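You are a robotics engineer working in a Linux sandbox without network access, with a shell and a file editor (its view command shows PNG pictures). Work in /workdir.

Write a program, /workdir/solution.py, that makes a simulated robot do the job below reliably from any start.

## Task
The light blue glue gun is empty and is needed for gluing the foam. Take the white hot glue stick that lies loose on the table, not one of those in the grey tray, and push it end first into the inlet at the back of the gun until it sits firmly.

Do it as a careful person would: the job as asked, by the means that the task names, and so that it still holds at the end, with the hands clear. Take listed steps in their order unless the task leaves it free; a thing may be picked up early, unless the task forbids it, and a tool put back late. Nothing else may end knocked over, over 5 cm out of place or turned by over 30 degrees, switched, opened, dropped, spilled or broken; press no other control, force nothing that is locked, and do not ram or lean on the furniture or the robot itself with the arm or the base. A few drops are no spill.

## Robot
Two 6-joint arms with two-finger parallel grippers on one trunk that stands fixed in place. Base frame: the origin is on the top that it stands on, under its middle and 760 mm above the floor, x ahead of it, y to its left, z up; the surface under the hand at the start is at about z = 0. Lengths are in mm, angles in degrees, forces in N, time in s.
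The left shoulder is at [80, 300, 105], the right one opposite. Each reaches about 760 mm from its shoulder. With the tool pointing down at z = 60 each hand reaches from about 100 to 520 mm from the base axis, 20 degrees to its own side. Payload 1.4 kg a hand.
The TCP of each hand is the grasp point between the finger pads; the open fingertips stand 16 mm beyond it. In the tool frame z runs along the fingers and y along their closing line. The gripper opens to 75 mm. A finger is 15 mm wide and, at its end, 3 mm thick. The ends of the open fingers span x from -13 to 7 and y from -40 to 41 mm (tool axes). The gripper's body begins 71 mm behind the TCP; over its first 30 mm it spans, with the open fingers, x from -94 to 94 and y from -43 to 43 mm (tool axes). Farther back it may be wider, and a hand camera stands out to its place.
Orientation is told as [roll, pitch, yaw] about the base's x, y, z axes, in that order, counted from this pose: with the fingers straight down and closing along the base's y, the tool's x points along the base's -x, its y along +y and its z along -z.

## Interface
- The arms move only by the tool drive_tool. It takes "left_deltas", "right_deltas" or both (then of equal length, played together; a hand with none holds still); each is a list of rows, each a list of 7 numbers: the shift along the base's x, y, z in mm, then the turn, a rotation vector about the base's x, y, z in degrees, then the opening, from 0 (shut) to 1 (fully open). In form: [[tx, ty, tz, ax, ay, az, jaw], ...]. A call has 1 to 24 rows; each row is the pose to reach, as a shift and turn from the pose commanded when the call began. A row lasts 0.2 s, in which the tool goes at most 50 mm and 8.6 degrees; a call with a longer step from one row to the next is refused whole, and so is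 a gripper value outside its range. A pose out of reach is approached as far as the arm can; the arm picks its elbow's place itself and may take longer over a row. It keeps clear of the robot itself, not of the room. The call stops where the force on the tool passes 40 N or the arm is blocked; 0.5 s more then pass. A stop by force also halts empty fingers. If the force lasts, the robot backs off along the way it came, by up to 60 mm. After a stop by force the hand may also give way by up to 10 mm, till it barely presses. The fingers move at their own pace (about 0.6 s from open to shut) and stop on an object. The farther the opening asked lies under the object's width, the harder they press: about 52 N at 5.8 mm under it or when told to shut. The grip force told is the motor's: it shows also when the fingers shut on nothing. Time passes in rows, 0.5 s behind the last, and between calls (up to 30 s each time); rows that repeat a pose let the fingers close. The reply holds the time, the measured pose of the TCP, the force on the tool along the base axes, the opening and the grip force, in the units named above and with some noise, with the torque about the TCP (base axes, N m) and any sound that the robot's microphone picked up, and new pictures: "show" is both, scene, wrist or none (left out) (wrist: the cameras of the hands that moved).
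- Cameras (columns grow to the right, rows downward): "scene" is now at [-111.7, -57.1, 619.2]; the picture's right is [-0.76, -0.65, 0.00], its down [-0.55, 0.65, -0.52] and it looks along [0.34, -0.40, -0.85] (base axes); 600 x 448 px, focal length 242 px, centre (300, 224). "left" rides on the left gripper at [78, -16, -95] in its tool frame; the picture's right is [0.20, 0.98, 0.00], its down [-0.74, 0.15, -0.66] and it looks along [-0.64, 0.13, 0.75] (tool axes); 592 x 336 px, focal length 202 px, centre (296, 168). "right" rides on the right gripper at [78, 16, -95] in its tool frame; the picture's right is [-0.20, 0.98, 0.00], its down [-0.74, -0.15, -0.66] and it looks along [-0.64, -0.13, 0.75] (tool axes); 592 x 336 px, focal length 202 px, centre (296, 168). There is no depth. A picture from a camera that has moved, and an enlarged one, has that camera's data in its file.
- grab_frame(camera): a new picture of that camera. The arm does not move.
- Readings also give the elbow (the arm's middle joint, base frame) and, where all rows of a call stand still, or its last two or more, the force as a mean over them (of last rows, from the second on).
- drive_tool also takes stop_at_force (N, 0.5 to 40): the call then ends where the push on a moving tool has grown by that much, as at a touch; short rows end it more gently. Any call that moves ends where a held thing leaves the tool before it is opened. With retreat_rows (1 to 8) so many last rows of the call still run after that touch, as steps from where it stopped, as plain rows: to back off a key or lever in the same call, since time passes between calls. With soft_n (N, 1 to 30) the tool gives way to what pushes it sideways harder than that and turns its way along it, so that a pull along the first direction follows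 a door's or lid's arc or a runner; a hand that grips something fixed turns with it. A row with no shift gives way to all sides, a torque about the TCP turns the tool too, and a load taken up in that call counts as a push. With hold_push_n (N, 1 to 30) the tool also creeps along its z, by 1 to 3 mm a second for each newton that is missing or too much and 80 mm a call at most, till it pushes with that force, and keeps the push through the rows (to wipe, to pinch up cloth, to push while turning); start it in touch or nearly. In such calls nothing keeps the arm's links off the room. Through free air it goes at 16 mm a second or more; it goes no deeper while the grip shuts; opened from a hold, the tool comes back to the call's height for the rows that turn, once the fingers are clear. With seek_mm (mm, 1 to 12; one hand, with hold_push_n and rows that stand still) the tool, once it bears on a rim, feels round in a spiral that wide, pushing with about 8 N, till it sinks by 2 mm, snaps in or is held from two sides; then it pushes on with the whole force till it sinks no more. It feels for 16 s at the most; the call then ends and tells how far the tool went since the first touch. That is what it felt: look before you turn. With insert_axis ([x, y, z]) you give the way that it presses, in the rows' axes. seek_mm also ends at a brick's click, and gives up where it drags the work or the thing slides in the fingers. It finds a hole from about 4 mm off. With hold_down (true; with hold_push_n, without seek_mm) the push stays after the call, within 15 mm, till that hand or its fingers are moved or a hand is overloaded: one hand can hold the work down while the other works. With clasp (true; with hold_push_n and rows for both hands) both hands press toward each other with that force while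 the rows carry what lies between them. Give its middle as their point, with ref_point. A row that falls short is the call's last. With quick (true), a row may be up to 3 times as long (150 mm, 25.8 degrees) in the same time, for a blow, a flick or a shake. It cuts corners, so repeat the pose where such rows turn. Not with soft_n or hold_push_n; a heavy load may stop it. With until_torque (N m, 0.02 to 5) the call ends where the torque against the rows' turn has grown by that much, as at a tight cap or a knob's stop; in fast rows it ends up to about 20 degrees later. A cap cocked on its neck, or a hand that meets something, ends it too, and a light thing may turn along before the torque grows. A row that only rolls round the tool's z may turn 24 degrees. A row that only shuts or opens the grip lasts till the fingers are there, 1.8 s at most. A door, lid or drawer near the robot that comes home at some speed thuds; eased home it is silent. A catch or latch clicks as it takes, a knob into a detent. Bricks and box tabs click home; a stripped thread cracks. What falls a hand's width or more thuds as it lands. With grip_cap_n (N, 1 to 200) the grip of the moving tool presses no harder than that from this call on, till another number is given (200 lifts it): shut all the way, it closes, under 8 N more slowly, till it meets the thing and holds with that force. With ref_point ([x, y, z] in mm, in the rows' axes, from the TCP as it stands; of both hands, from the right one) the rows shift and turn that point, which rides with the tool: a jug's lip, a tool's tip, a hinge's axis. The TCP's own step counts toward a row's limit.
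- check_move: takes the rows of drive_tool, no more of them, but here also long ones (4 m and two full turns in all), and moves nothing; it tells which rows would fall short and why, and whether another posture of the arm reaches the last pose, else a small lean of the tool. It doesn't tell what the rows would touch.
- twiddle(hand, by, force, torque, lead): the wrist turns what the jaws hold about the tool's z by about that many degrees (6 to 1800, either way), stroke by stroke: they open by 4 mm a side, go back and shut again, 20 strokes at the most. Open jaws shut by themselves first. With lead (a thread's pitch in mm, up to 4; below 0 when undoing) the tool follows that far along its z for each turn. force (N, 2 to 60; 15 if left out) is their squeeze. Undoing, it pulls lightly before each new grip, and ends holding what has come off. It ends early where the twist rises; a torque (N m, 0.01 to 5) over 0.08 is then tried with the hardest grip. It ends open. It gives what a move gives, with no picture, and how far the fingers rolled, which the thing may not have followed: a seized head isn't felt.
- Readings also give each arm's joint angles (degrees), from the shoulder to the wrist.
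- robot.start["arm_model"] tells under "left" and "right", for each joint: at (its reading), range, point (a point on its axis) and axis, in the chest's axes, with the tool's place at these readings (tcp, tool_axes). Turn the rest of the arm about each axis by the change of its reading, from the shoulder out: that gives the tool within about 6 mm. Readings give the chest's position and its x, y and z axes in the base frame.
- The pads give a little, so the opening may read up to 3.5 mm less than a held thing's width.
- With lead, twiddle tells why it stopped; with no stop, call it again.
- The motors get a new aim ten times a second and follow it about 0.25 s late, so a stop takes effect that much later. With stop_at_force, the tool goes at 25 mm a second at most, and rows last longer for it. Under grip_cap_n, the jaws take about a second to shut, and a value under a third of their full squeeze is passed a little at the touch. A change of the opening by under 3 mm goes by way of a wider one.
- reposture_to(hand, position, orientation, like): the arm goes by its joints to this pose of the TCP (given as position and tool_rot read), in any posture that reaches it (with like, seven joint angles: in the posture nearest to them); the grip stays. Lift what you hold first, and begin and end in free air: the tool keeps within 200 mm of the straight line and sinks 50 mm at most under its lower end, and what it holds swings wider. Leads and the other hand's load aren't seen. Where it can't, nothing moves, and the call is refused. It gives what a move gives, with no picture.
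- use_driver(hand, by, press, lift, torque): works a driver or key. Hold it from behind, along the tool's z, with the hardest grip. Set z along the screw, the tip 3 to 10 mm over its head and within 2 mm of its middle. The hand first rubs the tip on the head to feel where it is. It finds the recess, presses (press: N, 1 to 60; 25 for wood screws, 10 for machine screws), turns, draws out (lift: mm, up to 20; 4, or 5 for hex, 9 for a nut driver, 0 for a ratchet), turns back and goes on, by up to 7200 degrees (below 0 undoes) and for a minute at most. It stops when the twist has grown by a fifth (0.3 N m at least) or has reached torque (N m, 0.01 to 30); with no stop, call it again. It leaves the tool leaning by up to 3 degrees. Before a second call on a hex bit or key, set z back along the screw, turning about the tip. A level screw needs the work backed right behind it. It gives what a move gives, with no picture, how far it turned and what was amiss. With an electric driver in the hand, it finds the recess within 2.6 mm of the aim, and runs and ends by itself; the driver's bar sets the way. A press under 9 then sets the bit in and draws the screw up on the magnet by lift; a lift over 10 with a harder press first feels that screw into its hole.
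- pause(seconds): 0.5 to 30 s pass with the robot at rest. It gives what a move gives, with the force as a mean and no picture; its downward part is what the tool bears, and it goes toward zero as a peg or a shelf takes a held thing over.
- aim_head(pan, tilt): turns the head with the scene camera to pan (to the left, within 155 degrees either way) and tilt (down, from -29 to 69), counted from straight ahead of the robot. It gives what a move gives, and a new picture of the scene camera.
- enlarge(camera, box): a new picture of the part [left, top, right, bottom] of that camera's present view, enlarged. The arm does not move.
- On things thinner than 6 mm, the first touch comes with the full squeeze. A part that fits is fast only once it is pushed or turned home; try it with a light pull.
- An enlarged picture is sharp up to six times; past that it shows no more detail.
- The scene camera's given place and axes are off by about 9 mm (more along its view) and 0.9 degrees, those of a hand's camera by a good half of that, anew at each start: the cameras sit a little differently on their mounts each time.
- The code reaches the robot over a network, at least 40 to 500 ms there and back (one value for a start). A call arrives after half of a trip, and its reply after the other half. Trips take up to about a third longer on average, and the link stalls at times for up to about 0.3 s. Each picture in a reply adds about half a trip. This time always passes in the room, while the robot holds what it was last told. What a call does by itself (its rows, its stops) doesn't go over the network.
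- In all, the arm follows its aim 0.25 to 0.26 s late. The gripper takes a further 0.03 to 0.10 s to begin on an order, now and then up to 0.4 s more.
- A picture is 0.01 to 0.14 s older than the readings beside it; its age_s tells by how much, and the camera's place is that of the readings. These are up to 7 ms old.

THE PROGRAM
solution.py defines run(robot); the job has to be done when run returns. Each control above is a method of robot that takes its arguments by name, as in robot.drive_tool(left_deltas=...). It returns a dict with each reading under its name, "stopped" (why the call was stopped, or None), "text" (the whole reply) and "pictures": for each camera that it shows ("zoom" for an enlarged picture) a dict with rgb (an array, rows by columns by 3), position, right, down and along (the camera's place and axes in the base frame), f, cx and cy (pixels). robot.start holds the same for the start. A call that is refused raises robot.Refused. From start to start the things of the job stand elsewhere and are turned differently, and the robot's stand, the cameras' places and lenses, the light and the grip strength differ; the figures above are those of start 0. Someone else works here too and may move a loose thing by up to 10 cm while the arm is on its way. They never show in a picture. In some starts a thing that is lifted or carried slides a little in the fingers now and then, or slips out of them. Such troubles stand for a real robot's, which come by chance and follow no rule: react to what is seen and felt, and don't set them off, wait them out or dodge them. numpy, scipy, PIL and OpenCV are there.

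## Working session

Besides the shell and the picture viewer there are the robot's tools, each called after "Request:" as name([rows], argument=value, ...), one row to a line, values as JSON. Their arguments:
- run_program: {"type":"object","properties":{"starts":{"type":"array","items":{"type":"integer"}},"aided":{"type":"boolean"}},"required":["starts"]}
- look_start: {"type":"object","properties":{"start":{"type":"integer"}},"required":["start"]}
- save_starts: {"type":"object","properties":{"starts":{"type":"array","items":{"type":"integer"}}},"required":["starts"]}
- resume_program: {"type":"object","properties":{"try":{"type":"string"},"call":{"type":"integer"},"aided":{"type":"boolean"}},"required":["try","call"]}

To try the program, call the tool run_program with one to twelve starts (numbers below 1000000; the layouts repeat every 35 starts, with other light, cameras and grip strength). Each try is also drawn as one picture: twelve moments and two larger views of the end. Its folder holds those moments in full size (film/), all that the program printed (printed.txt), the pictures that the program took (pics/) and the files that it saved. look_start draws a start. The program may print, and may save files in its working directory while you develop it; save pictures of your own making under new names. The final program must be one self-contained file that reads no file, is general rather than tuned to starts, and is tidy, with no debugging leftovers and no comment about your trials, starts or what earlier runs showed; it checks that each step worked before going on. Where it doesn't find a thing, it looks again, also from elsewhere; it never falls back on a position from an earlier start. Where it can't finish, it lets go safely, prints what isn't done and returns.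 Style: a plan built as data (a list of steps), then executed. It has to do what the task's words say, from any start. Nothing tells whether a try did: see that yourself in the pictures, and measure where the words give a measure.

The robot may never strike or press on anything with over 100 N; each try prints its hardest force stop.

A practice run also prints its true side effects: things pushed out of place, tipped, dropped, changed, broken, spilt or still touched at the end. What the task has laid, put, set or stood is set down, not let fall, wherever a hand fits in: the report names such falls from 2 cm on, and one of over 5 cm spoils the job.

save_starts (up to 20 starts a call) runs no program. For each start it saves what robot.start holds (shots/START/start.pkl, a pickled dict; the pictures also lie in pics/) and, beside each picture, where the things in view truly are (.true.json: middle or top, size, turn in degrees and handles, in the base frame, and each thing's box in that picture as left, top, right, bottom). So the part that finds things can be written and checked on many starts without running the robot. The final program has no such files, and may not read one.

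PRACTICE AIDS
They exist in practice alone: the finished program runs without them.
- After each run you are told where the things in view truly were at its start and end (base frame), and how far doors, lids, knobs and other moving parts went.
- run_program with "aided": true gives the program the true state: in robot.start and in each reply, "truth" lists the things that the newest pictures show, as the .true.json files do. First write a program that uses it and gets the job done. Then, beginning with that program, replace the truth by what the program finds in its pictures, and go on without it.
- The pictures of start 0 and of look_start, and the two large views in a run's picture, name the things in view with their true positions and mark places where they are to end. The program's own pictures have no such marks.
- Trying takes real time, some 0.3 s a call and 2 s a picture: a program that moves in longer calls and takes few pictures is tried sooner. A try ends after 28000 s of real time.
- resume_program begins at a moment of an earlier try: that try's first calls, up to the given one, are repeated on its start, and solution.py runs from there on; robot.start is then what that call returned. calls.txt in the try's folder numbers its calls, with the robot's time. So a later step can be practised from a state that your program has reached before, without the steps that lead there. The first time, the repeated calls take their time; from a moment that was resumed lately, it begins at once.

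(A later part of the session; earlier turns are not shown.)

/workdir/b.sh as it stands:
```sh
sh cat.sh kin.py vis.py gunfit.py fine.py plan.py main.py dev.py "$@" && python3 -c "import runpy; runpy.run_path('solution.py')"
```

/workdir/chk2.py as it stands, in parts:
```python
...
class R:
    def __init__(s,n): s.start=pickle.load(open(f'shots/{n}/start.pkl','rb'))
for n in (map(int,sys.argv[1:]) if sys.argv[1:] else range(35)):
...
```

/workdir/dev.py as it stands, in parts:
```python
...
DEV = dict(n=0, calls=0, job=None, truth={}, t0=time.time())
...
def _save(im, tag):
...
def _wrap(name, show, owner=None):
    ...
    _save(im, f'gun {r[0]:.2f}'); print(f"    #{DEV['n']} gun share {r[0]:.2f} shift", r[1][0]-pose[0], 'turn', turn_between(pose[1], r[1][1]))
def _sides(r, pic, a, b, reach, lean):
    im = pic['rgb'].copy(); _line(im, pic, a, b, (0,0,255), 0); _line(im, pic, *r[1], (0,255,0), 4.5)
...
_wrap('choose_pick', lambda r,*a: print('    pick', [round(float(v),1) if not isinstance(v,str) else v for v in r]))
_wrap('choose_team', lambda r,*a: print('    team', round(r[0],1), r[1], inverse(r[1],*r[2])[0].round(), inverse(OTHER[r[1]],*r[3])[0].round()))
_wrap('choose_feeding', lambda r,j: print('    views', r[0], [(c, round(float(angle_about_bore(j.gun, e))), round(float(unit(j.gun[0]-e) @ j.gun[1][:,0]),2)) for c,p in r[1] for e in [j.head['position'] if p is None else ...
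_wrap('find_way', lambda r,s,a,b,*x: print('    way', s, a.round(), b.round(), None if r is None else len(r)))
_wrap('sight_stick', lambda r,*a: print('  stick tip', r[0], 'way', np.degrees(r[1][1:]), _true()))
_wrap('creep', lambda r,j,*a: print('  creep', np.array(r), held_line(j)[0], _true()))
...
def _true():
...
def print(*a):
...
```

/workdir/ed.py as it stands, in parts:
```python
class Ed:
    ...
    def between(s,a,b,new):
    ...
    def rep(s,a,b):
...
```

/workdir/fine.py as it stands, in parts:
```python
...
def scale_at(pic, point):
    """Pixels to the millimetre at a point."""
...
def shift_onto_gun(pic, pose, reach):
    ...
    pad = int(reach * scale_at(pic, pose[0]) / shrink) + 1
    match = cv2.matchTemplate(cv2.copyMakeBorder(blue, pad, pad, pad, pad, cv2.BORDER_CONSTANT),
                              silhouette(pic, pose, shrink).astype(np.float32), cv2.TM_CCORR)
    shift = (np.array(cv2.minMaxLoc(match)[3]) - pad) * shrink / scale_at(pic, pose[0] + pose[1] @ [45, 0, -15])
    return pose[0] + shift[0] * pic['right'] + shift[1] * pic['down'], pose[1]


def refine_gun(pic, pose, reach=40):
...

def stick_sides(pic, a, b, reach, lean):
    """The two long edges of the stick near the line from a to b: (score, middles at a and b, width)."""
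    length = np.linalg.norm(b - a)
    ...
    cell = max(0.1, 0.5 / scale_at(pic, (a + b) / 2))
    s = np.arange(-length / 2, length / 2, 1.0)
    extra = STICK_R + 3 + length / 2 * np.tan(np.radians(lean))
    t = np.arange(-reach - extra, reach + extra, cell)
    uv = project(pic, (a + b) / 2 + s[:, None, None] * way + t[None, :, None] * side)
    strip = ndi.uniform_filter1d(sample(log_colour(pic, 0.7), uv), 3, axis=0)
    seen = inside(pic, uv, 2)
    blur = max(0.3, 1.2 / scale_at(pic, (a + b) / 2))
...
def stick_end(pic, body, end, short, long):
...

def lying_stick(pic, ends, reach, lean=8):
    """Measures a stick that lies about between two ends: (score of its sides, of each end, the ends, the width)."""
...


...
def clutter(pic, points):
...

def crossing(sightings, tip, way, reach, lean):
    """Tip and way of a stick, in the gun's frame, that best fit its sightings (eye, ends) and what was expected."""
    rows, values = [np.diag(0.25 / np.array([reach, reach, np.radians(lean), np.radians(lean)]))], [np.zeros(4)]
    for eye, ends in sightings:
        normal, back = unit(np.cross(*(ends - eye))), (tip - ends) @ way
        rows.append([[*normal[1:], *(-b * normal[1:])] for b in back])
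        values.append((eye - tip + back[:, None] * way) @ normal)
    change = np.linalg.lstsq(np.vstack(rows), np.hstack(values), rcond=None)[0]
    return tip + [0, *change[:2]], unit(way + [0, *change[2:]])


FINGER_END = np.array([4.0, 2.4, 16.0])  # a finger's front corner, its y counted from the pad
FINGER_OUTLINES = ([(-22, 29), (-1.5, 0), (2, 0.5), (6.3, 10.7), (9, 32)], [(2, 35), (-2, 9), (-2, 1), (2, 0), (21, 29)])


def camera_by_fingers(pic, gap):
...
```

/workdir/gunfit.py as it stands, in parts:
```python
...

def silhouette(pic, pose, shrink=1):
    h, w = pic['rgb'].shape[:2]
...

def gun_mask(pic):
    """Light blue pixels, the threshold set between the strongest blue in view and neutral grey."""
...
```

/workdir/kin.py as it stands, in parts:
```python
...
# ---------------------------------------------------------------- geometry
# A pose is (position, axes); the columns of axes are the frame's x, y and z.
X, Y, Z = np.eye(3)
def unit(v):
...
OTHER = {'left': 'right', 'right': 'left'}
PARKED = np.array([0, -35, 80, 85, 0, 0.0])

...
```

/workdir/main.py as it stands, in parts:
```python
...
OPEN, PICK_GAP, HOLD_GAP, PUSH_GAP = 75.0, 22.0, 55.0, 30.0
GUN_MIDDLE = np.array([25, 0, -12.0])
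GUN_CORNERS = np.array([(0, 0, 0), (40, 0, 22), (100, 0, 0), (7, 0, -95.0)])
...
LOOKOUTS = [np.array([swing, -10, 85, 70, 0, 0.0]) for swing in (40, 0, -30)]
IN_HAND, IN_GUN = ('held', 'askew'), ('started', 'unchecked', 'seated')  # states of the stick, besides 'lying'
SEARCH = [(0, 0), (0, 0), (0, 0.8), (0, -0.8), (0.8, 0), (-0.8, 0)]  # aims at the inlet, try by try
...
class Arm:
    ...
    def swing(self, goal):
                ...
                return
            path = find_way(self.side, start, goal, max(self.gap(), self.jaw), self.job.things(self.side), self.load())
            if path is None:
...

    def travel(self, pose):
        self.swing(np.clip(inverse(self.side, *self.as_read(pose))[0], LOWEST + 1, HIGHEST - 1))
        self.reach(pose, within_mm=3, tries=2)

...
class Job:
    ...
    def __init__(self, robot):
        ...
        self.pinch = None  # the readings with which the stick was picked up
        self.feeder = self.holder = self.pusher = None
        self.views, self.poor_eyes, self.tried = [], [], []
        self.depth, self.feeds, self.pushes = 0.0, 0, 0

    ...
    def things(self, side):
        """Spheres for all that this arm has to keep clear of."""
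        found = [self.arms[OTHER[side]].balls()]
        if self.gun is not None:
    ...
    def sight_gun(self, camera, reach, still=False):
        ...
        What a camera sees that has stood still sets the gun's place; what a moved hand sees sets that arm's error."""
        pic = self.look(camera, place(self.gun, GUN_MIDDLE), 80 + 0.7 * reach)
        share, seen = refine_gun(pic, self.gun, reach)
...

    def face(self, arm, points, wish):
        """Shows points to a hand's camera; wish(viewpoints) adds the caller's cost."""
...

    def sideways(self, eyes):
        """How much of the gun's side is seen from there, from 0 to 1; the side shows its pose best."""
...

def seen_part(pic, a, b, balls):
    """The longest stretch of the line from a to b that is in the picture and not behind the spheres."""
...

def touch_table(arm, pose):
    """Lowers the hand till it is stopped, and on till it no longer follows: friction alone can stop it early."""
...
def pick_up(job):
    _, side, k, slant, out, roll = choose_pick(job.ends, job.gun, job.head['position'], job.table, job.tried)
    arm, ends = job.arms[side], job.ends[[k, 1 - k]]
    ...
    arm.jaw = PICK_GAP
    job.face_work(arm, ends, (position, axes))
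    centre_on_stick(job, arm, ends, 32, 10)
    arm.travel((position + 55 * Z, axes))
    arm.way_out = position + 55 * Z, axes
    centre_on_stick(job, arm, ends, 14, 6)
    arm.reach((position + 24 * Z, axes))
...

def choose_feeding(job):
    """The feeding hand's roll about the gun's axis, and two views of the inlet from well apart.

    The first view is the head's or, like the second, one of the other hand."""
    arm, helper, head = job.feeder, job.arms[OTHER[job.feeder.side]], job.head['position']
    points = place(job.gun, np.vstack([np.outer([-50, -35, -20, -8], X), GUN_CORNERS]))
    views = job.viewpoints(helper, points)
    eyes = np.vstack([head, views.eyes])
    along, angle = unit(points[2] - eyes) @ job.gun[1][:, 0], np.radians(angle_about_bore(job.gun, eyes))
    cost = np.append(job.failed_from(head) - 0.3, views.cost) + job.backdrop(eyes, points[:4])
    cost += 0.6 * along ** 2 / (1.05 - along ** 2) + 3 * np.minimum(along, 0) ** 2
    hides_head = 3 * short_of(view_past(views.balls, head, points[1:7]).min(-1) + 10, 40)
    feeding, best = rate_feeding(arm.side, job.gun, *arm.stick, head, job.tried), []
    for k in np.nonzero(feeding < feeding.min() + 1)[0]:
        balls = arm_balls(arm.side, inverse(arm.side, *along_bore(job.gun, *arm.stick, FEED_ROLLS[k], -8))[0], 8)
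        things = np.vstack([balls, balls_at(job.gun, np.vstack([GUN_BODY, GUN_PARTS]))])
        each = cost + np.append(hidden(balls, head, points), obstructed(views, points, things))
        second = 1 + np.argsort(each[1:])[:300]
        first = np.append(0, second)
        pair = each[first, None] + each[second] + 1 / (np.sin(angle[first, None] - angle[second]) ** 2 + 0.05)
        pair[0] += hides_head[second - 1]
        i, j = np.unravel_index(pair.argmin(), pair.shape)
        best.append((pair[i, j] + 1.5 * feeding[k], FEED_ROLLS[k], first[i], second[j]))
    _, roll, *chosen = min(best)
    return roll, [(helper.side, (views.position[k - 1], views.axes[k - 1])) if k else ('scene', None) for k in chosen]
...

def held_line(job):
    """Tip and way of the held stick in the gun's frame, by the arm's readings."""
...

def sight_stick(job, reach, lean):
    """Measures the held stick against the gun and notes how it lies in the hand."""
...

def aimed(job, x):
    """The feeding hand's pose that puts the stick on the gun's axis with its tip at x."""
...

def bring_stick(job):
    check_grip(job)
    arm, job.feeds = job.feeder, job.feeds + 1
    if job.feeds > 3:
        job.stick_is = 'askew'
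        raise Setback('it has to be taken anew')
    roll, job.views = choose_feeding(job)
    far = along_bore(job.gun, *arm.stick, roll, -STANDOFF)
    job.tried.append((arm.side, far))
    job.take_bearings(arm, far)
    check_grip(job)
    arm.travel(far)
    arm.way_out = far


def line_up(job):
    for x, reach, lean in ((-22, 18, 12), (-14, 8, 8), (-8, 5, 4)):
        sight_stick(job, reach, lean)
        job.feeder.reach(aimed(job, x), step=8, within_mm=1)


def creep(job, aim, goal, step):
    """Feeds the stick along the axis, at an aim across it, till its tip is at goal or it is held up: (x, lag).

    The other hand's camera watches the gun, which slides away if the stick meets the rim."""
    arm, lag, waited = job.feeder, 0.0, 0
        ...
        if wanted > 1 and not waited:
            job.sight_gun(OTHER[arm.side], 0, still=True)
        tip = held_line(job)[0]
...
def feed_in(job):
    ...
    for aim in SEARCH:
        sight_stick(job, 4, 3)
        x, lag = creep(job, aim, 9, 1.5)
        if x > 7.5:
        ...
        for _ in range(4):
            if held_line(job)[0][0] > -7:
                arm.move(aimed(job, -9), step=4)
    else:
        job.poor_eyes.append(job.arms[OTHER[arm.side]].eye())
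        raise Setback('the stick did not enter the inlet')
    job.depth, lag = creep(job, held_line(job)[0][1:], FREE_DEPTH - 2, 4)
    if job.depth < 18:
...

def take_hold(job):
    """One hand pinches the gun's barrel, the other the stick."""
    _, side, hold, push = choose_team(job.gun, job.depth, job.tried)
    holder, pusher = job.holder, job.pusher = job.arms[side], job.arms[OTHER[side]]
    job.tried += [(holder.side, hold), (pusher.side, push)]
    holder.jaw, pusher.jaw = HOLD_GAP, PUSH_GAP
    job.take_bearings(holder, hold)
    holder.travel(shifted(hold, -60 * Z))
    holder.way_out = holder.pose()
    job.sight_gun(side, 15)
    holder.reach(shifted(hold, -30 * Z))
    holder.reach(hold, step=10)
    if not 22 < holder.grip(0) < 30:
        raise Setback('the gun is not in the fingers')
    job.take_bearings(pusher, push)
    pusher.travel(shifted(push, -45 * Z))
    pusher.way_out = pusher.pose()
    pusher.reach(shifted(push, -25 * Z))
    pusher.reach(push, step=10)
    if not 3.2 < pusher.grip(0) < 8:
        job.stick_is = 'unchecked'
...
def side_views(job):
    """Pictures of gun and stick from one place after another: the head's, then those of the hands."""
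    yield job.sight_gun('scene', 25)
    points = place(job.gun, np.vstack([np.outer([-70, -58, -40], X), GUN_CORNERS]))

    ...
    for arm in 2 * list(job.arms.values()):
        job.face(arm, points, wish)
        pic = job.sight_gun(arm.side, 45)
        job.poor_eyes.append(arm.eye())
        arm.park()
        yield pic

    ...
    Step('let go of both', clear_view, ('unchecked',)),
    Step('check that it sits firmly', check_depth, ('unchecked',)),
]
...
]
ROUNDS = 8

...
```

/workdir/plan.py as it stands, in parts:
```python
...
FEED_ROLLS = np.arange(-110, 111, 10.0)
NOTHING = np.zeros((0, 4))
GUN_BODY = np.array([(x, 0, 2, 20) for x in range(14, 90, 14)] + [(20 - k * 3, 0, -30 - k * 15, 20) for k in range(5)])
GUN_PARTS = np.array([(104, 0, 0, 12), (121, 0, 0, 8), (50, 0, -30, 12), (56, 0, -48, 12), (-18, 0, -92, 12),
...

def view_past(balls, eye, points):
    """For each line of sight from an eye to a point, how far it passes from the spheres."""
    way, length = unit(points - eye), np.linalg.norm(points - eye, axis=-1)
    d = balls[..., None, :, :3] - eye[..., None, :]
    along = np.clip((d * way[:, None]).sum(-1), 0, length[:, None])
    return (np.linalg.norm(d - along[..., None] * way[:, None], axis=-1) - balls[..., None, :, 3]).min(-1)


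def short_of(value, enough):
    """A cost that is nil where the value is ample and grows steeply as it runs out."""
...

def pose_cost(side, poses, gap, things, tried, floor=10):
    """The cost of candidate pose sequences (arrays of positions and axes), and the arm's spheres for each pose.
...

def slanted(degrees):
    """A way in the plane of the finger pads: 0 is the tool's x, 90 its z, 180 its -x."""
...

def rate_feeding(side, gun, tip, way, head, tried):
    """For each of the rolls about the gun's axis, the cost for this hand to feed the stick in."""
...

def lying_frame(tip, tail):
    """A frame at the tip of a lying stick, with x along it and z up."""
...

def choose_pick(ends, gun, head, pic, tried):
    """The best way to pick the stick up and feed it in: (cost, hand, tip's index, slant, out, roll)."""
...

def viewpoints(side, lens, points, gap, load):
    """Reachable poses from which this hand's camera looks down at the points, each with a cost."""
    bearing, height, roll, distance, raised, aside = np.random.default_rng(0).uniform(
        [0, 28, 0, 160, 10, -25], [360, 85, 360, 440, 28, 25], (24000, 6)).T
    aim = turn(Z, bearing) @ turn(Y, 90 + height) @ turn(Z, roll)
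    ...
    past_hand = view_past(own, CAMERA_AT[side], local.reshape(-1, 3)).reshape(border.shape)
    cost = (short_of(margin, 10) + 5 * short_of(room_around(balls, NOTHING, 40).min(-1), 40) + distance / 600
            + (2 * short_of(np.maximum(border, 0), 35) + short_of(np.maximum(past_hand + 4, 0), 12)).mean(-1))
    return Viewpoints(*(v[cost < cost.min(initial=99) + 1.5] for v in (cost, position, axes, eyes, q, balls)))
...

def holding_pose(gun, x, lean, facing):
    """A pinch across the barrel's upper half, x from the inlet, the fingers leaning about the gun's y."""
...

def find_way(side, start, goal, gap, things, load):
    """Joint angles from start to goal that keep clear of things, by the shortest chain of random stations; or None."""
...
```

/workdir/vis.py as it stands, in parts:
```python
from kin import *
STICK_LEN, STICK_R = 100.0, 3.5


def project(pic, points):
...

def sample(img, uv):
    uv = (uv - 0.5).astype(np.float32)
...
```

View /workdir/my/m.png

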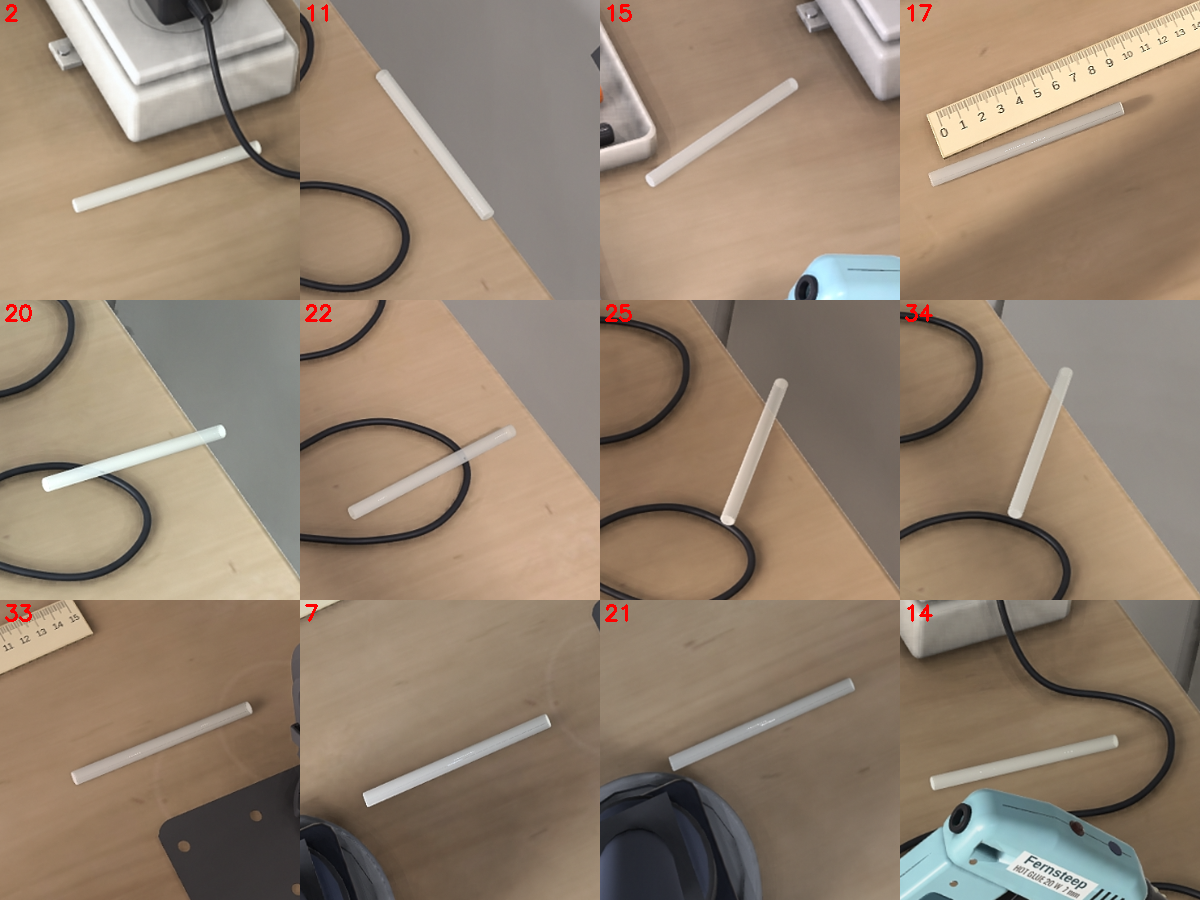

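```bash
cd /workdir && cat > e.py <<'E'
from ed import Ed
with Ed('kin.py') as e:
    e.rep('PARKED = np.array([0, -35, 80, 85, 0, 0.0])','PARKED = np.array([0, -35, 62, 78, 0, 0.0])')
with Ed('vis.py') as e:
    e.rep('STICK_LEN, STICK_R = 100.0, 3.5\n','STICK_LEN, STICK_R = 100.0, 3.5\nNOTHING = np.zeros((0, 4))  # an empty set of spheres (x, y, z, radius)\n')
    e.rep('def sample(img, uv):','''def view_past(balls, eye, points):
    """For each line of sight from an eye to a point, how far it passes from the spheres."""
    way, length = unit(points - eye), np.linalg.norm(points - eye, axis=-1)
    d = balls[..., None, :, :3] - eye[..., None, :]
    along = np.clip((d * way[:, None]).sum(-1), 0, length[:, None])
    return (np.linalg.norm(d - along[..., None] * way[:, None], axis=-1) - balls[..., None, :, 3]).min(-1, initial=500)


def sample(img, uv):''')
with Ed('gunfit.py') as e:
    e.between('def silhouette(pic, pose, shrink=1):','def gun_mask','''def silhouette(pic, pose, shrink, pad=0):
    """The gun's silhouette in a shrunk picture with a border of pad pixels about it."""
    mask = np.zeros(np.array(pic['rgb'].shape[:2]) // shrink + 2 * pad, np.uint8)
    for hull in outline(pic, pose):
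        cv2.fillConvexPoly(mask, np.clip((hull / shrink + pad - 0.5) * 16, -1e6, 1e6).astype(np.int32), 1, shift=4)
    return mask > 0


''')
with Ed('fine.py') as e:
    e.between("    match = cv2.matchTemplate(cv2.copyMakeBorder(blue, pad","    return pose[0] + shift[0]","""    match = cv2.matchTemplate(silhouette(pic, pose, shrink, pad).astype(np.float32), blue, cv2.TM_CCORR)
    shift = (pad - np.array(cv2.minMaxLoc(match)[3])) * shrink / scale_at(pic, pose[0])
""")
    e.rep('''def stick_sides(pic, a, b, reach, lean):
    """The two long edges of the stick near the line from a to b: (score, middles at a and b, width)."""''','''def stick_sides(pic, a, b, reach, lean, balls=NOTHING):
    """The stick's long edges near the line from a to b, but for what spheres hide: (score, middles at a and b, width)."""''')
    e.rep('''    s = np.arange(-length / 2, length / 2, 1.0)
''','''    s = np.arange(-length / 2, length / 2, 1.0)
    points = (a + b) / 2 + s[:, None] * way
    s = s[inside(pic, project(pic, points), 4) & (view_past(balls, pic['position'], points) > 0)]
    if len(s) < 12:
        return 0.0, np.array([a, b]), 2 * STICK_R
''')
    e.rep('def lying_stick(pic, ends, reach, lean=8):','''def stick_line(pic, ends, reach, lean, slip, balls=NOTHING):
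    """The stick as it is seen near two ends, of which the first is its tip, give or take slip; None if it isn't."""
    inset = np.outer([-1, 1], (2 + slip / 2) * unit(ends[0] - ends[1]))
    score, line, width = stick_sides(pic, *(ends + inset * [[1], [0]]), reach, lean, balls)
    if score < 0.5 or abs(width - 2 * STICK_R) > 1.6:
        return None
    way = unit(line[0] - line[1])
    tip = line[0] + (2 + slip / 2) * way
    score, beyond = stick_end(pic, line[1], tip, slip, slip) if slip else (0, 0)
    return np.array([tip + beyond * (score > 0.5) * way, line[1]])


def lying_stick(pic, ends, reach, lean=8):''')
    e.rep('''    inset = np.outer([-1, 1], (2 + slip / 2) * unit(ends[0] - ends[1]))
    score, line, width = stick_sides(pic, *(ends + inset * [[1], [0]]), reach, lean, balls)''','''    inset = 2 + slip / 2
    score, line, width = stick_sides(pic, ends[0] - inset * unit(ends[0] - ends[1]), ends[1], reach, lean, balls)''')
    e.rep("tip = line[0] + (2 + slip / 2) * way","tip = line[0] + inset * way")
    e.between('def crossing(','FINGER_END =','''def crossing(sightings, tip, way, reach, lean):
    """Tip and way of a stick, in the gun's frame, that best fit its sightings (eye, line) and what was expected.

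    The last of the sightings tells where it ends."""
    planes = [(eye, unit(np.cross(*(line - eye))), back) for eye, line in sightings for back in (5, 40)]
    eye, line = sightings[-1]
    planes.append((eye, unit(np.cross(planes[-1][1], line[0] - eye)), 0))
    rows = [[*normal, *(-back * normal[1:])] for _, normal, back in planes]
    values = [(eye - tip + back * way) @ normal for eye, normal, back in planes]
    doubt = np.array([reach, reach, reach, np.radians(lean), np.radians(lean)])
    change = np.linalg.lstsq(np.vstack([rows, np.diag(0.25 / doubt)]), np.append(values, np.zeros(5)), rcond=None)[0]
    return tip + change[:3], unit(way + [0, *change[3:]])


''')
with Ed('plan.py') as e:
    e.rep('NOTHING = np.zeros((0, 4))\n','')
    e.between('def view_past(','def short_of','')
    e.between('def pose_cost(','def slanted','''def pose_cost(arm, poses, gap, things, tried, floor=10):
    """The cost of candidate pose sequences (arrays of positions and axes), and the arm's spheres for each pose.

    A sequence costs more if it begins much like one of the (side, pose) that were tried before."""
    cost, filled = 0, []
    things = np.vstack([things, arm_balls(OTHER[arm.side], PARKED, 75) + [0, 0, 0, 15]])
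    for pose in poses:
        filled.append(arm_balls(arm.side, inverse(arm.side, *pose)[0], gap))
        margin, room = inverse(arm.side, *arm.as_read(pose))[1], room_around(filled[-1], things, floor).min(-1)
        cost = np.maximum(cost, 3 * short_of(margin, 20) + 3 * short_of(room, 25))
    for position, axes in (pose for side, pose in tried if side == arm.side):
        cost = cost + np.exp(-((poses[0][0] - position) ** 2).sum(-1) / 1600 - ((poses[0][1] - axes) ** 2).sum((-1, -2)) / 0.2)
    return cost, filled


''')
    e.between('def rate_feeding(','def lying_frame','''def rate_feeding(arm, gun, tip, way, tried):
    """For each of the rolls about the gun's axis, the cost for this hand to feed the stick in, and its spheres."""
    far, near, deep = (along_bore(gun, tip, way, FEED_ROLLS, x) for x in (-STANDOFF, -5, FREE_DEPTH))
    cost, filled = pose_cost(arm, [far, near, deep, shifted(deep, -45 * Z)], 8, balls_at(gun, GUN_BODY[3:]), tried)
    return cost + 0.3 * (FEED_ROLLS / 90) ** 2, filled[1]


''')
    e.between('def choose_pick(','def viewpoints','''def choose_pick(arms, ends, gun, pic, tried):
    """The best way to pick the stick up and feed it in: (cost, hand, tip's index, slant, out, roll)."""
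    outs, rolls = (g.ravel() for g in np.meshgrid([44, 48, 52, 56.0], [0, -8, 8, -16, 16, -24, 24.0]))
    things = balls_at(gun, np.vstack([GUN_BODY, GUN_PARTS]))
    prints = np.array([(x, s * y, 0) for x in range(-14, 15, 2) for y in (7, 10, 13, 16) for s in (1, -1)])
    best = []
    for side, arm in arms.items():
        for slant in (0, 8, 16, 22):
            feeding = rate_feeding(arm, gun, PICK_POINT + 48 * slanted(slant), slanted(slant), tried)[0].min()
            for k in (0, 1):
                grip = picking_pose(ends[k], ends[1 - k], slant, outs, rolls)
                cost, filled = pose_cost(arm, [grip, (grip[0] + 50 * Z, grip[1])], 22, things, tried, floor=-40)
                other, dark = clutter(pic, place(lying_frame(ends[k], ends[1 - k]), prints - outs[:, None, None] * X))
                cost = (cost + feeding + 1.5 * other.mean(-1) + 12 * dark.mean(-1) + 2 * (rolls / 24) ** 2
                        + 3 * standing_in_way(pic, filled[0][:, 2:-LINK_BALLS]) + 0.3 * ((outs - 48) / 8) ** 2)
                best.append((cost.min(), side, k, slant, outs[cost.argmin()], rolls[cost.argmin()]))
    return min(best)


''')
    e.rep('[0, 28, 0, 160, 10, -25], [360, 85, 360, 440, 28, 25]','[0, 28, 0, 180, 8, -25], [360, 85, 360, 460, 28, 25]')
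    e.rep('''+ distance / 600
            + (2 * short_of(np.maximum(border, 0), 35) + short_of(np.maximum(past_hand + 4, 0), 12)).mean(-1))''','''+ distance / 900
            + (2 * short_of(np.maximum(border, 0), 55) + short_of(np.maximum(past_hand + 4, 0), 20)).max(-1))''')
    e.between('def holding_pose(','def find_way','''def holding_poses(gun):
    """Pinches across the barrel's upper half, at several places, the fingers leaning about the gun's y."""
    x, lean, facing = (g.ravel() for g in np.meshgrid([45, 58, 70.0], np.arange(-45, 61, 7.5), [0, 180.0]))
    axes = gun[1] @ turn(Y, 180.0 - lean) @ turn(Z, facing)
    return place(gun, np.outer(x, X) + 3 * Z) - 4 * axes[..., 2], axes


def choose_team(holder, pusher, holds, gun, depth, tried):
    """The best of the holds on the gun, with a pose for the other hand to pinch the stick: (cost, hold, push)."""
    slants, rolls = (g.ravel() for g in np.meshgrid(np.arange(-10, 191, 10.0), np.arange(-180, 180, 10.0)))
    pushes = along_bore(gun, PUSH_POINT, slanted(slants), rolls, depth - STICK_LEN + 18)
    pushed_home = pushes[0] + (SEATED_DEPTH + 8 - depth) * gun[1][:, 0], pushes[1]
    body = balls_at(gun, GUN_BODY)
    hold_cost, held = pose_cost(holder, [holds, shifted(holds, -60 * Z)], 45, balls_at(gun, GUN_PARTS), tried, floor=-5)
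    hold_cost += 3 * short_of(room_between(held[0][:, FINGER_BALLS:], body), 15) + 0.3 * (holds[1][..., 2] @ gun[1][:, 0]) ** 2
    push_cost, pushed = pose_cost(pusher, [pushes, pushed_home, shifted(pushes, -45 * Z)], 20, body, tried)
    push_cost += 0.3 * np.cos(np.radians(slants)) ** 2
    i, j = np.argsort(hold_cost)[:30], np.argsort(push_cost)[:120]
    apart = np.minimum(*(room_between(held[0][i][:, None], p[j][None]) for p in pushed[1:]))
    cost = hold_cost[i][:, None] + push_cost[j] + 3 * short_of(apart, 50)
    a, b = np.unravel_index(cost.argmin(), cost.shape)
    return cost[a, b], tuple(v[i[a]] for v in holds), tuple(v[j[b]] for v in pushes)


''')
with Ed('main.py') as e:
    e.rep('GUN_MIDDLE = np.array([25, 0, -12.0])','GUN_MIDDLE = np.array([5, 0, -15.0])')
    e.rep('''            path = find_way(self.side, start, goal, max(self.gap(), self.jaw), self.job.things(self.side), self.load())''',
'''            things = self.job.things(self.side) - [*self.drift, 0]
            path = find_way(self.side, start, goal, max(self.gap(), self.jaw), things, self.load())''')
    e.rep('''    def travel(self, pose):
        self.swing(np.clip(inverse(self.side, *self.as_read(pose))[0], LOWEST + 1, HIGHEST - 1))
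''','''    def head_for(self, pose):
        lowest = np.maximum(LOWEST + 2, [-180, -180, FOREARM_BEND + 10, -180, -180, -180])
        self.swing(np.clip(inverse(self.side, *self.as_read(pose))[0], lowest, HIGHEST - 2))

    def travel(self, pose):
        self.head_for(pose)
''')
    e.rep('''        lowest = np.maximum(LOWEST + 2, [-180, -180, FOREARM_BEND + 10, -180, -180, -180])
        self.swing(np.clip(inverse(self.side, *self.as_read(pose))[0], lowest, HIGHEST - 2))''','''        self.swing(np.clip(inverse(self.side, *self.as_read(pose))[0], LOWEST + 2, HIGHEST - 2))''')
    e.rep('''        self.feeder = self.holder = self.pusher = None
        self.views, self.poor_eyes, self.tried = [], [], []''','''        self.feeder = self.holder = self.pusher = None
        self.witness = None  # the camera that watches the inlet besides the feeding hand's own
        self.poor_eyes, self.tried = [], []''')
    e.rep("found = [self.arms[OTHER[side]].balls()]","found = [self.arms[OTHER[side]].balls() + [0, 0, 0, 15]]")
    e.rep("place(self.gun, GUN_MIDDLE), 80 + 0.7 * reach)","place(self.gun, GUN_MIDDLE), 95 + 0.7 * reach)")
    e.between('    def face(self','    def sideways','''    def best_view(self, arm, points, wish):
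        """A pose that shows points to a hand's camera; wish(viewpoints) adds the caller's cost."""
        views = self.viewpoints(arm, points)
        best = np.argmin(views.cost + obstructed(views, points, self.things(arm.side)) + wish(views))
        return views.position[best], views.axes[best]

    def view_like(self, arm, points, work, wish):
        """A view of points from a posture like that of the hand's work, where the arm's error is much the same."""
        wanted = inverse(arm.side, *work)[0]
        return self.best_view(arm, points, lambda views: wish(views.eyes) + views.eyes[:, 2] / 800
                              + (((views.q - wanted) / [50, 50, 50, 70, 80, 140]) ** 2).sum(-1))

    def face_gun(self, arm, view):
        """Takes a hand to a view of the gun, and there again if the gun shows the arm to be far off; gives the picture."""
        for reach in (55, 20):
            arm.head_for(view)
            pic = self.sight_gun(arm.side, reach)
            if pic is None:
                raise self.not_seen(arm.side, 'the gun is not where it was')
            if np.linalg.norm(arm.eye() - place(view, CAMERA_AT[arm.side])) < 25:
                break
        return pic

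    def take_bearings(self, arm, work):
        self.face_gun(arm, self.view_like(arm, place(self.gun, GUN_CORNERS), work, lambda eyes: -0.7 * self.sideways(eyes)))

    def close_in(self, arm, pose, back):
        """Comes up to a pose at the gun along the fingers, with a last look for the arm's error across the view."""
        arm.travel(shifted(pose, -back * Z))
        arm.way_out = arm.pose()
        share, seen = refine_gun(self.look(arm.side, place(self.gun, GUN_MIDDLE), 110), self.gun, 20)
        if share > 0.5:
            error, ray = pose[0] - place(seen, within(self.gun, pose[0])), unit(pose[0] - arm.eye())
            arm.drift = arm.drift + error - ray * (error @ ray)
        arm.reach(shifted(pose, -back / 2 * Z))
        arm.reach(pose, step=10)

''')
    e.between('def seen_part(','def touch_table','''def spot_stick(job, arm, ends):
    """Takes up the arm's error, which may be large, by where its camera sees the lying stick from afar."""
    middle, way = ends.mean(0), unit(ends[0] - ends[1])
    for score, at, heading in stick_candidates(job.look(arm.side, middle, 125), middle, 125):
        seen = flat(heading) * np.sign(flat(heading) @ way)
        if score > 0.55 and np.linalg.norm(at - middle) < 60 and seen @ way > 0.96:
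            return arm.correct(lying_frame(at, at - seen), lying_frame(middle, ends[1]))
    raise job.not_seen(arm.side, 'the stick is not where it was')


def centre_on_stick(job, arm, ends, reach, lean):
    """Takes up the arm's error by what its camera sees of the lying stick from close by."""
    line = stick_line(job.look(arm.side, ends.mean(0), 60 + reach), ends, reach, lean, reach + 5, arm.balls()[:FINGER_BALLS])
    if line is None:
        raise Setback('the stick is not where it was')
    ray = line - arm.eye()
    arm.correct(lying_frame(*(line + ray * (STICK_R - line[:, 2:]) / ray[:, 2:])), lying_frame(*ends))


''')
    e.rep("choose_pick(job.ends, job.gun, job.head['position'], job.table, job.tried)","choose_pick(job.arms, job.ends, job.gun, job.table, job.tried)")
    e.rep('''    job.face_work(arm, ends, (position, axes))
    centre_on_stick(job, arm, ends, 32, 10)
''','''    arm.head_for(job.view_like(arm, ends, (position, axes), lambda eyes: -2 * unit(eyes - position)[:, 2]))
    spot_stick(job, arm, ends)
''')
    e.rep("centre_on_stick(job, arm, ends, 14, 6)","centre_on_stick(job, arm, ends, 20, 8)")
    e.between('def choose_feeding(','def held_line','''def choose_feeding(job):
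    """The feeding hand's roll about the gun's axis, and a view of the inlet from well apart: (roll, pose).

    The view is one of the other hand, or None for the head's."""
    arm, head = job.feeder, job.head['position']
    points = place(job.gun, np.vstack([np.outer([-75, -50, -25, -8], X), GUN_CORNERS]))
    views = job.viewpoints(job.arms[OTHER[arm.side]], points)
    eyes = np.vstack([head, views.eyes])
    along = unit(points[2] - eyes) @ job.gun[1][:, 0]
    cost = np.append(job.failed_from(head) - 0.5, views.cost) + job.backdrop(eyes, points[:4])
    cost += 0.6 * along ** 2 / (1.05 - along ** 2) + 3 * np.minimum(along, 0) ** 2
    (feeding, filled), best = rate_feeding(arm, job.gun, *arm.stick, job.tried), []
    for k in np.nonzero(feeding < feeding.min() + 1.5)[0]:
        own_eye = place(along_bore(job.gun, *arm.stick, FEED_ROLLS[k], -8), CAMERA_AT[arm.side])
        apart = np.radians(angle_about_bore(job.gun, eyes) - angle_about_bore(job.gun, own_eye))
        things = np.vstack([filled[k], balls_at(job.gun, np.vstack([GUN_BODY, GUN_PARTS]))])
        each = cost + 1 / (np.sin(apart) ** 2 + 0.05)
        each += np.append(hidden(filled[k], head, points[2:]), obstructed(views, points[2:], things))
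        best.append((each.min() + 1.5 * feeding[k], FEED_ROLLS[k], each.argmin()))
    _, roll, k = min(best)
    return roll, (views.position[k - 1], views.axes[k - 1]) if k else None


''')
    e.between('def sight_stick(','def aimed','''def gauge_stick(job, slip):
    """Notes how far the stick stands out of the fingers; gives the hand's picture and the stick's line in it."""
    check_grip(job)
    arm = job.feeder
    tip, way = arm.stick
    ends = place(arm.pose(), [tip, PICK_POINT + 12 * way])
    pic = job.look(arm.side, ends[0], 55)
    line = stick_line(pic, ends, 4, 6, slip)
    if line is None:
        raise Setback('the stick is not seen in the fingers')
    arm.stick = tip + way * ((line[0] - ends[0]) @ unit(ends[0] - ends[1])), way
    if not 37 < (arm.stick[0] - PICK_POINT) @ way < 63:
        job.stick_is = 'askew'
        raise Setback('the stick is held too near an end')
    return pic, line


def sight_stick(job, reach, lean, own_reach=None):
    """Takes up the feeding arm's error by where the stick is seen at the gun; tells how large it was across the axis.

    With own_reach the hand is so near that its own camera sees the gun's back too."""
    arm, gap = job.feeder, -held_line(job)[0][0]
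    own, held = gauge_stick(job, np.clip(gap - 6, 0, 10))
    pic = job.sight_gun(job.witness, 15, still=True)
    if pic is None:
        raise job.not_seen(job.witness, 'the gun is not where it was')
    tip, way = held_line(job)
    fingers = hand_balls(arm.side, 6)
    fingers[:, :3] = within(job.gun, place(arm.pose(), fingers[:, :3]))
    line = stick_line(pic, np.array([tip, tip - 90 * way]), reach, lean, 0 if own_reach else reach + 4, fingers)
    if line is None:
        raise job.not_seen(job.witness, 'the stick was not seen at the inlet')
    sightings = [(pic['position'], line)]
    if own_reach:
        share, seen = refine_gun(own, job.gun, own_reach)
        if share < 0.55:
            raise Setback('the hand does not see the inlet')
        sightings.append((within(seen, own['position']), within(seen, held)))
    real_tip, real_way = crossing(sightings, tip, way, max(reach, own_reach or 0), lean / 2)
    arm.correct(*((place(job.gun, t), job.gun[1] @ turn_onto(X, w)) for t, w in ((tip, way), (real_tip, real_way))))
    return np.linalg.norm((real_tip - tip)[1:])


''')
    e.between('def bring_stick(','def creep','''def bring_stick(job):
    arm, job.feeds = job.feeder, job.feeds + 1
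    if job.feeds > 3:
        job.stick_is = 'askew'
        raise Setback('it has to be taken anew')
    check_grip(job)
    job.take_bearings(arm, along_bore(job.gun, *arm.stick, choose_feeding(job)[0], -STANDOFF))
    gauge_stick(job, 14)
    roll, view = choose_feeding(job)
    far = along_bore(job.gun, *arm.stick, roll, -STANDOFF)
    job.tried.append((arm.side, far))
    arm.travel(far)
    arm.way_out, job.witness = far, OTHER[arm.side] if view else 'scene'
    if view:
        job.face_gun(job.arms[job.witness], view)


def line_up(job):
    for looks, x in (((24, 12), -15), ((7, 6, 25), -10), ((5, 4, 8), -5)):
        sight_stick(job, *looks)
        job.feeder.reach(aimed(job, x), step=8, within_mm=1)


''')
    e.rep("job.sight_gun(OTHER[arm.side], 0, still=True)","job.sight_gun(job.witness, 0, still=True)")
    e.rep("The other hand's camera watches the gun","The witness watches the gun")
    e.rep('''        sight_stick(job, 4, 3)
        x, lag''','''        if all(sight_stick(job, 4, 3, 6) > 2 for _ in range(2)):
            raise job.not_seen(job.witness, 'the stick is not seen where it must be')
        x, lag''')
    e.rep('''            if held_line(job)[0][0] > -7:
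                arm.move(aimed(job, -9), step=4)
    else:
        job.poor_eyes.append(job.arms[OTHER[arm.side]].eye())
        raise Setback('the stick did not enter the inlet')
''','''            if held_line(job)[0][0] > -4:
                arm.move(aimed(job, -6), step=4)
    else:
        raise job.not_seen(job.witness, 'the stick did not enter the inlet')
''')
    e.between('def take_hold(','    if not 3.2 < pusher.grip','''def take_hold(job):
    """One hand pinches the gun's barrel, the other the stick; each pose is chosen anew once the arm's error is known."""
    def team(holder, pusher, holds):
        return choose_team(holder, pusher, holds, job.gun, job.depth, job.tried)

    arms, holds = list(job.arms.values()), holding_poses(job.gun)
    holder, pusher = job.holder, job.pusher = min(arms, arms[::-1], key=lambda pair: team(*pair, holds)[0])
    holder.jaw, pusher.jaw = HOLD_GAP, PUSH_GAP
    job.take_bearings(holder, team(holder, pusher, holds)[1])
    _, hold, push = team(holder, pusher, holds)
    job.tried.append((holder.side, hold))
    job.close_in(holder, hold, 60)
    if not 22 < holder.grip(0) < 30:
        raise Setback('the gun is not in the fingers')
    job.take_bearings(pusher, push)
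    push = team(holder, pusher, [v[None] for v in hold])[2]
    job.tried.append((pusher.side, push))
    job.close_in(pusher, push, 48)
''')
    e.rep('''        job.face(arm, points, wish)
        pic = job.sight_gun(arm.side, 45)
        job.poor_eyes.append(arm.eye())
        arm.park()
        yield pic''','''        pic = job.face_gun(arm, job.best_view(arm, points, wish))
        job.poor_eyes.append(arm.eye())
        arm.park()
        yield pic''')
    e.rep("    yield job.sight_gun('scene', 25)\n","    yield job.sight_gun('scene', 10)\n")
    e.rep('''    Step('check that it sits firmly\'''','''    Step('find the gun again', find_gun, ('unchecked',)),
    Step('check that it sits firmly\'''')
    e.rep('ROUNDS = 8','ROUNDS = 10')
with Ed('dev.py') as e:
    e.rep('def _sides(r, pic, a, b, reach, lean):','def _sides(r, pic, a, b, reach, lean, balls=None):')
    e.between("_wrap('choose_team'","_wrap('find_way'","""_wrap('choose_team', lambda r,h,p,*a: print('    team', round(r[0],1), h.side, inverse(h.side,*h.as_read(r[1]))[0].round(), inverse(p.side,*p.as_read(r[2]))[0].round()))
_wrap('choose_feeding', lambda r,j: print('    view', r[0], [('hand' if p else 'head', round(float(angle_about_bore(j.gun, e))), round(float(unit(j.gun[0]-e) @ j.gun[1][:,0]),2)) for p in r[1:] for e in [j.head['position'] if p is None else place(p, CAMERA_AT[OTHER[j.feeder.side]])]]))
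_wrap('gauge_stick', lambda r,j,s: print('    out', round(float((j.feeder.stick[0]-PICK_POINT)@j.feeder.stick[1]),1)))
def _cands(r, pic, centre, half, **k):
    if half < 200:
        _save(pic['rgb'].copy(), 'spot'); print(f"    #{DEV['n']} spot", [(round(s,2), (p-centre)[:2].round().tolist(), h) for s,p,h in r[:3]])
_wrap('stick_candidates', _cands)
""")
    e.rep("""lambda r,*a: print('  stick tip', r[0], 'way', np.degrees(r[1][1:]), _true()))""","""lambda r,j,*a: print(f'  stick off {r:.1f} tip', held_line(j)[0], 'way', np.degrees(held_line(j)[1][1:]), _true()))""")
E
python3 e.py && cat > chk.py <<'E'
# offline check of the planners over all layouts
import sys,pickle,time
from main import *
np.set_printoptions(precision=1,suppress=True,linewidth=200)
L=pickle.load(open('my/layouts.pkl','rb'))
class R:
    def __init__(s,n): s.start=pickle.load(open(f'shots/{n}/start.pkl','rb'))
def lay(n):
    l=L[n]; d=pickle.load(open(f'data/{35+n}.pkl','rb'))
    gun=standing(l['ring'],l['yaw']); ends=l['stick']+np.outer([-50,50],flat(l['sdir'])); ends[:,2]=3.5
    return gun,ends,d
if __name__=='__main__':
  for n in (map(int,sys.argv[1:]) if sys.argv[1:] else sorted(L,key=lambda n:L[n]['yaw'])):
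    gun,ends,d=lay(n); pic=d['wide']; job=Job(R(n)); job.gun=gun; job.head=d['scene']
    r=choose_pick(job.arms,ends,gun,pic,[]); _,side,k,slant,out,roll=r
    arm=job.feeder=job.arms[side]; arm.stick=PICK_POINT+out*slanted(slant),slanted(slant)
    roll,view=choose_feeding(job); f=rate_feeding(arm,gun,*arm.stick,[])[0][list(FEED_ROLLS).index(roll)]
    e=job.head['position'] if view is None else place(view,CAMERA_AT[OTHER[side]]); own=place(along_bore(gun,*arm.stick,roll,-8),CAMERA_AT[side])
    A=list(job.arms.values()); t,h,p=min(((choose_team(h,p,holding_poses(gun),gun,26,[]),h,p) for h,p in (A,A[::-1])),key=lambda t:t[0][0])
    print('%2d %4d'%(n,L[n]['yaw']),'| pick %.1f'%r[0],r[1][0],*map(int,r[2:]),'| feed %.1f own %d'%(f,angle_about_bore(gun,own)),'hand' if view else 'HEAD','%d al %.2f'%(angle_about_bore(gun,e),unit(gun[0]-e)@gun[1][:,0]),'| team %.1f'%t[0],h.side[0],'%.0f %.0f'%(inverse(h.side,*t[1])[1],inverse(p.side,*t[2])[1]),flush=True)
E
time python3 chk.py
```

```text
20 -179 | pick 0.0 r 0 0 48 0 | feed 0.2 own 51 HEAD -11 al -0.04 | team 0.5 r 23 30
23 -177 | pick 0.4 r 0 16 48 0 | feed 0.3 own 42 HEAD -15 al -0.06 | team 0.5 r 20 24
34 -168 | pick 2.3 r 1 0 44 8 | feed 0.3 own 41 HEAD -19 al 0.07 | team 1.2 r 29 14
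27 -134 | pick 0.0 r 1 8 48 0 | feed 0.1 own 22 HEAD -30 al 0.17 | team 0.6 r 27 30
 2 -126 | pick 0.8 r 0 0 56 0 | feed 0.0 own 11 HEAD -36 al 0.32 | team 0.8 r 34 23
10 -116 | pick 0.1 r 1 16 48 0 | feed 0.0 own -7 hand -77 al 0.56 | team 0.5 r 26 33
 8 -113 | pick 0.6 r 1 16 48 0 | feed 0.0 own -7 hand -75 al 0.48 | team 0.5 r 24 32
14 -107 | pick 0.2 r 0 16 48 0 | feed 0.0 own -17 hand -69 al 0.34 | team 0.7 r 30 27
28  -97 | pick 0.1 r 1 16 48 0 | feed 0.2 own -7 hand -70 al 0.36 | team 0.6 r 31 28
15  -94 | pick 0.4 r 0 16 48 8 | feed 0.0 own -17 hand -79 al 0.57 | team 0.7 r 29 28
30  -93 | pick 0.4 r 0 0 48 0 | feed 0.0 own -18 hand -80 al 0.58 | team 1.0 r 27 36
32  -90 | pick 0.5 r 1 8 48 0 | feed 0.0 own -17 hand 67 al 0.79 | team 1.5 r 25 29
 5  -89 | pick 0.6 r 1 22 48 -8 | feed 0.0 own -27 hand -82 al 0.62 | team 1.6 r 25 24
13   10 | pick 1.9 l 1 0 48 0 | feed 0.1 own 58 hand -19 al 0.12 | team 4.3 r 20 36
19   10 | pick 1.6 l 1 0 48 -8 | feed 0.1 own 58 hand -19 al 0.12 | team 4.1 r 17 36
17   53 | pick 0.6 l 1 0 48 -8 | feed 0.1 own 58 hand -14 al 0.59 | team 2.6 l 13 39
12   55 | pick 0.2 l 1 0 48 0 | feed 0.0 own 28 hand -50 al 0.61 | team 0.6 l 26 30
29   58 | pick 0.4 l 1 0 48 0 | feed 0.2 own 68 hand -14 al 0.61 | team 0.6 l 24 20
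 1   62 | pick 0.9 l 1 0 44 0 | feed 0.3 own 58 hand -14 al 0.62 | team 0.6 l 29 19
16   63 | pick 3.3 r 0 22 44 0 | feed 2.5 own 52 hand -3 al -0.11 | team 0.7 l 16 29
18   64 | pick 0.8 l 1 0 44 0 | feed 0.3 own 58 hand -14 al 0.62 | team 0.6 l 25 25
 0   68 | pick 1.3 l 1 0 44 0 | feed 0.3 own 58 hand -17 al 0.68 | team 0.6 l 25 21
24   71 | pick 0.6 l 1 0 48 0 | feed 0.3 own 78 hand -5 al 0.38 | team 0.5 l 25 27
 4   73 | pick 0.7 r 0 22 48 0 | feed 0.2 own 52 hand -10 al -0.09 | team 0.5 l 19 26
 7   73 | pick 1.9 l 1 0 44 16 | feed 0.3 own 58 hand -16 al 0.69 | team 1.2 l 44 15
 3   82 | pick 0.9 l 1 0 48 -8 | feed 0.4 own 88 hand -4 al 0.34 | team 0.5 l 31 25
33   83 | pick 1.6 r 0 16 48 -16 | feed 0.1 own 32 hand -32 al -0.26 | team 0.6 l 25 23
 6   84 | pick 0.3 l 1 0 48 0 | feed 0.1 own 58 hand -17 al 0.63 | team 0.5 l 41 28
21   90 | pick 0.8 l 1 0 48 8 | feed 0.0 own 8 hand 76 al 0.56 | team 0.5 l 49 30
31   93 | pick 0.6 l 1 0 48 8 | feed 0.0 own 8 hand 75 al 0.53 | team 0.5 l 49 28
11  175 | pick 4.5 r 0 8 48 8 | feed 0.3 own 42 HEAD -15 al -0.03 | team 1.6 r 25 13
 9  178 | pick 0.4 r 0 16 48 0 | feed 0.0 own 12 hand -70 al 0.34 | team 1.8 r 19 18
22  178 | pick 1.5 r 0 16 48 0 | feed 0.1 own 42 HEAD -12 al -0.00 | team 0.5 r 24 25
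25  178 | pick 1.9 r 1 0 48 8 | feed 0.2 own 51 HEAD -11 al -0.09 | team 0.5 r 25 25
26  182 | pick 0.5 r 0 16 44 0 | feed 0.2 own 32 HEAD -16 al 0.06 | team 1.3 r 18 19
real	2m20.107s
user	1m49.991s
sys	0m26.386s
```

```bash
cd /workdir && sh b.sh && echo ok
```

```text
ok
```

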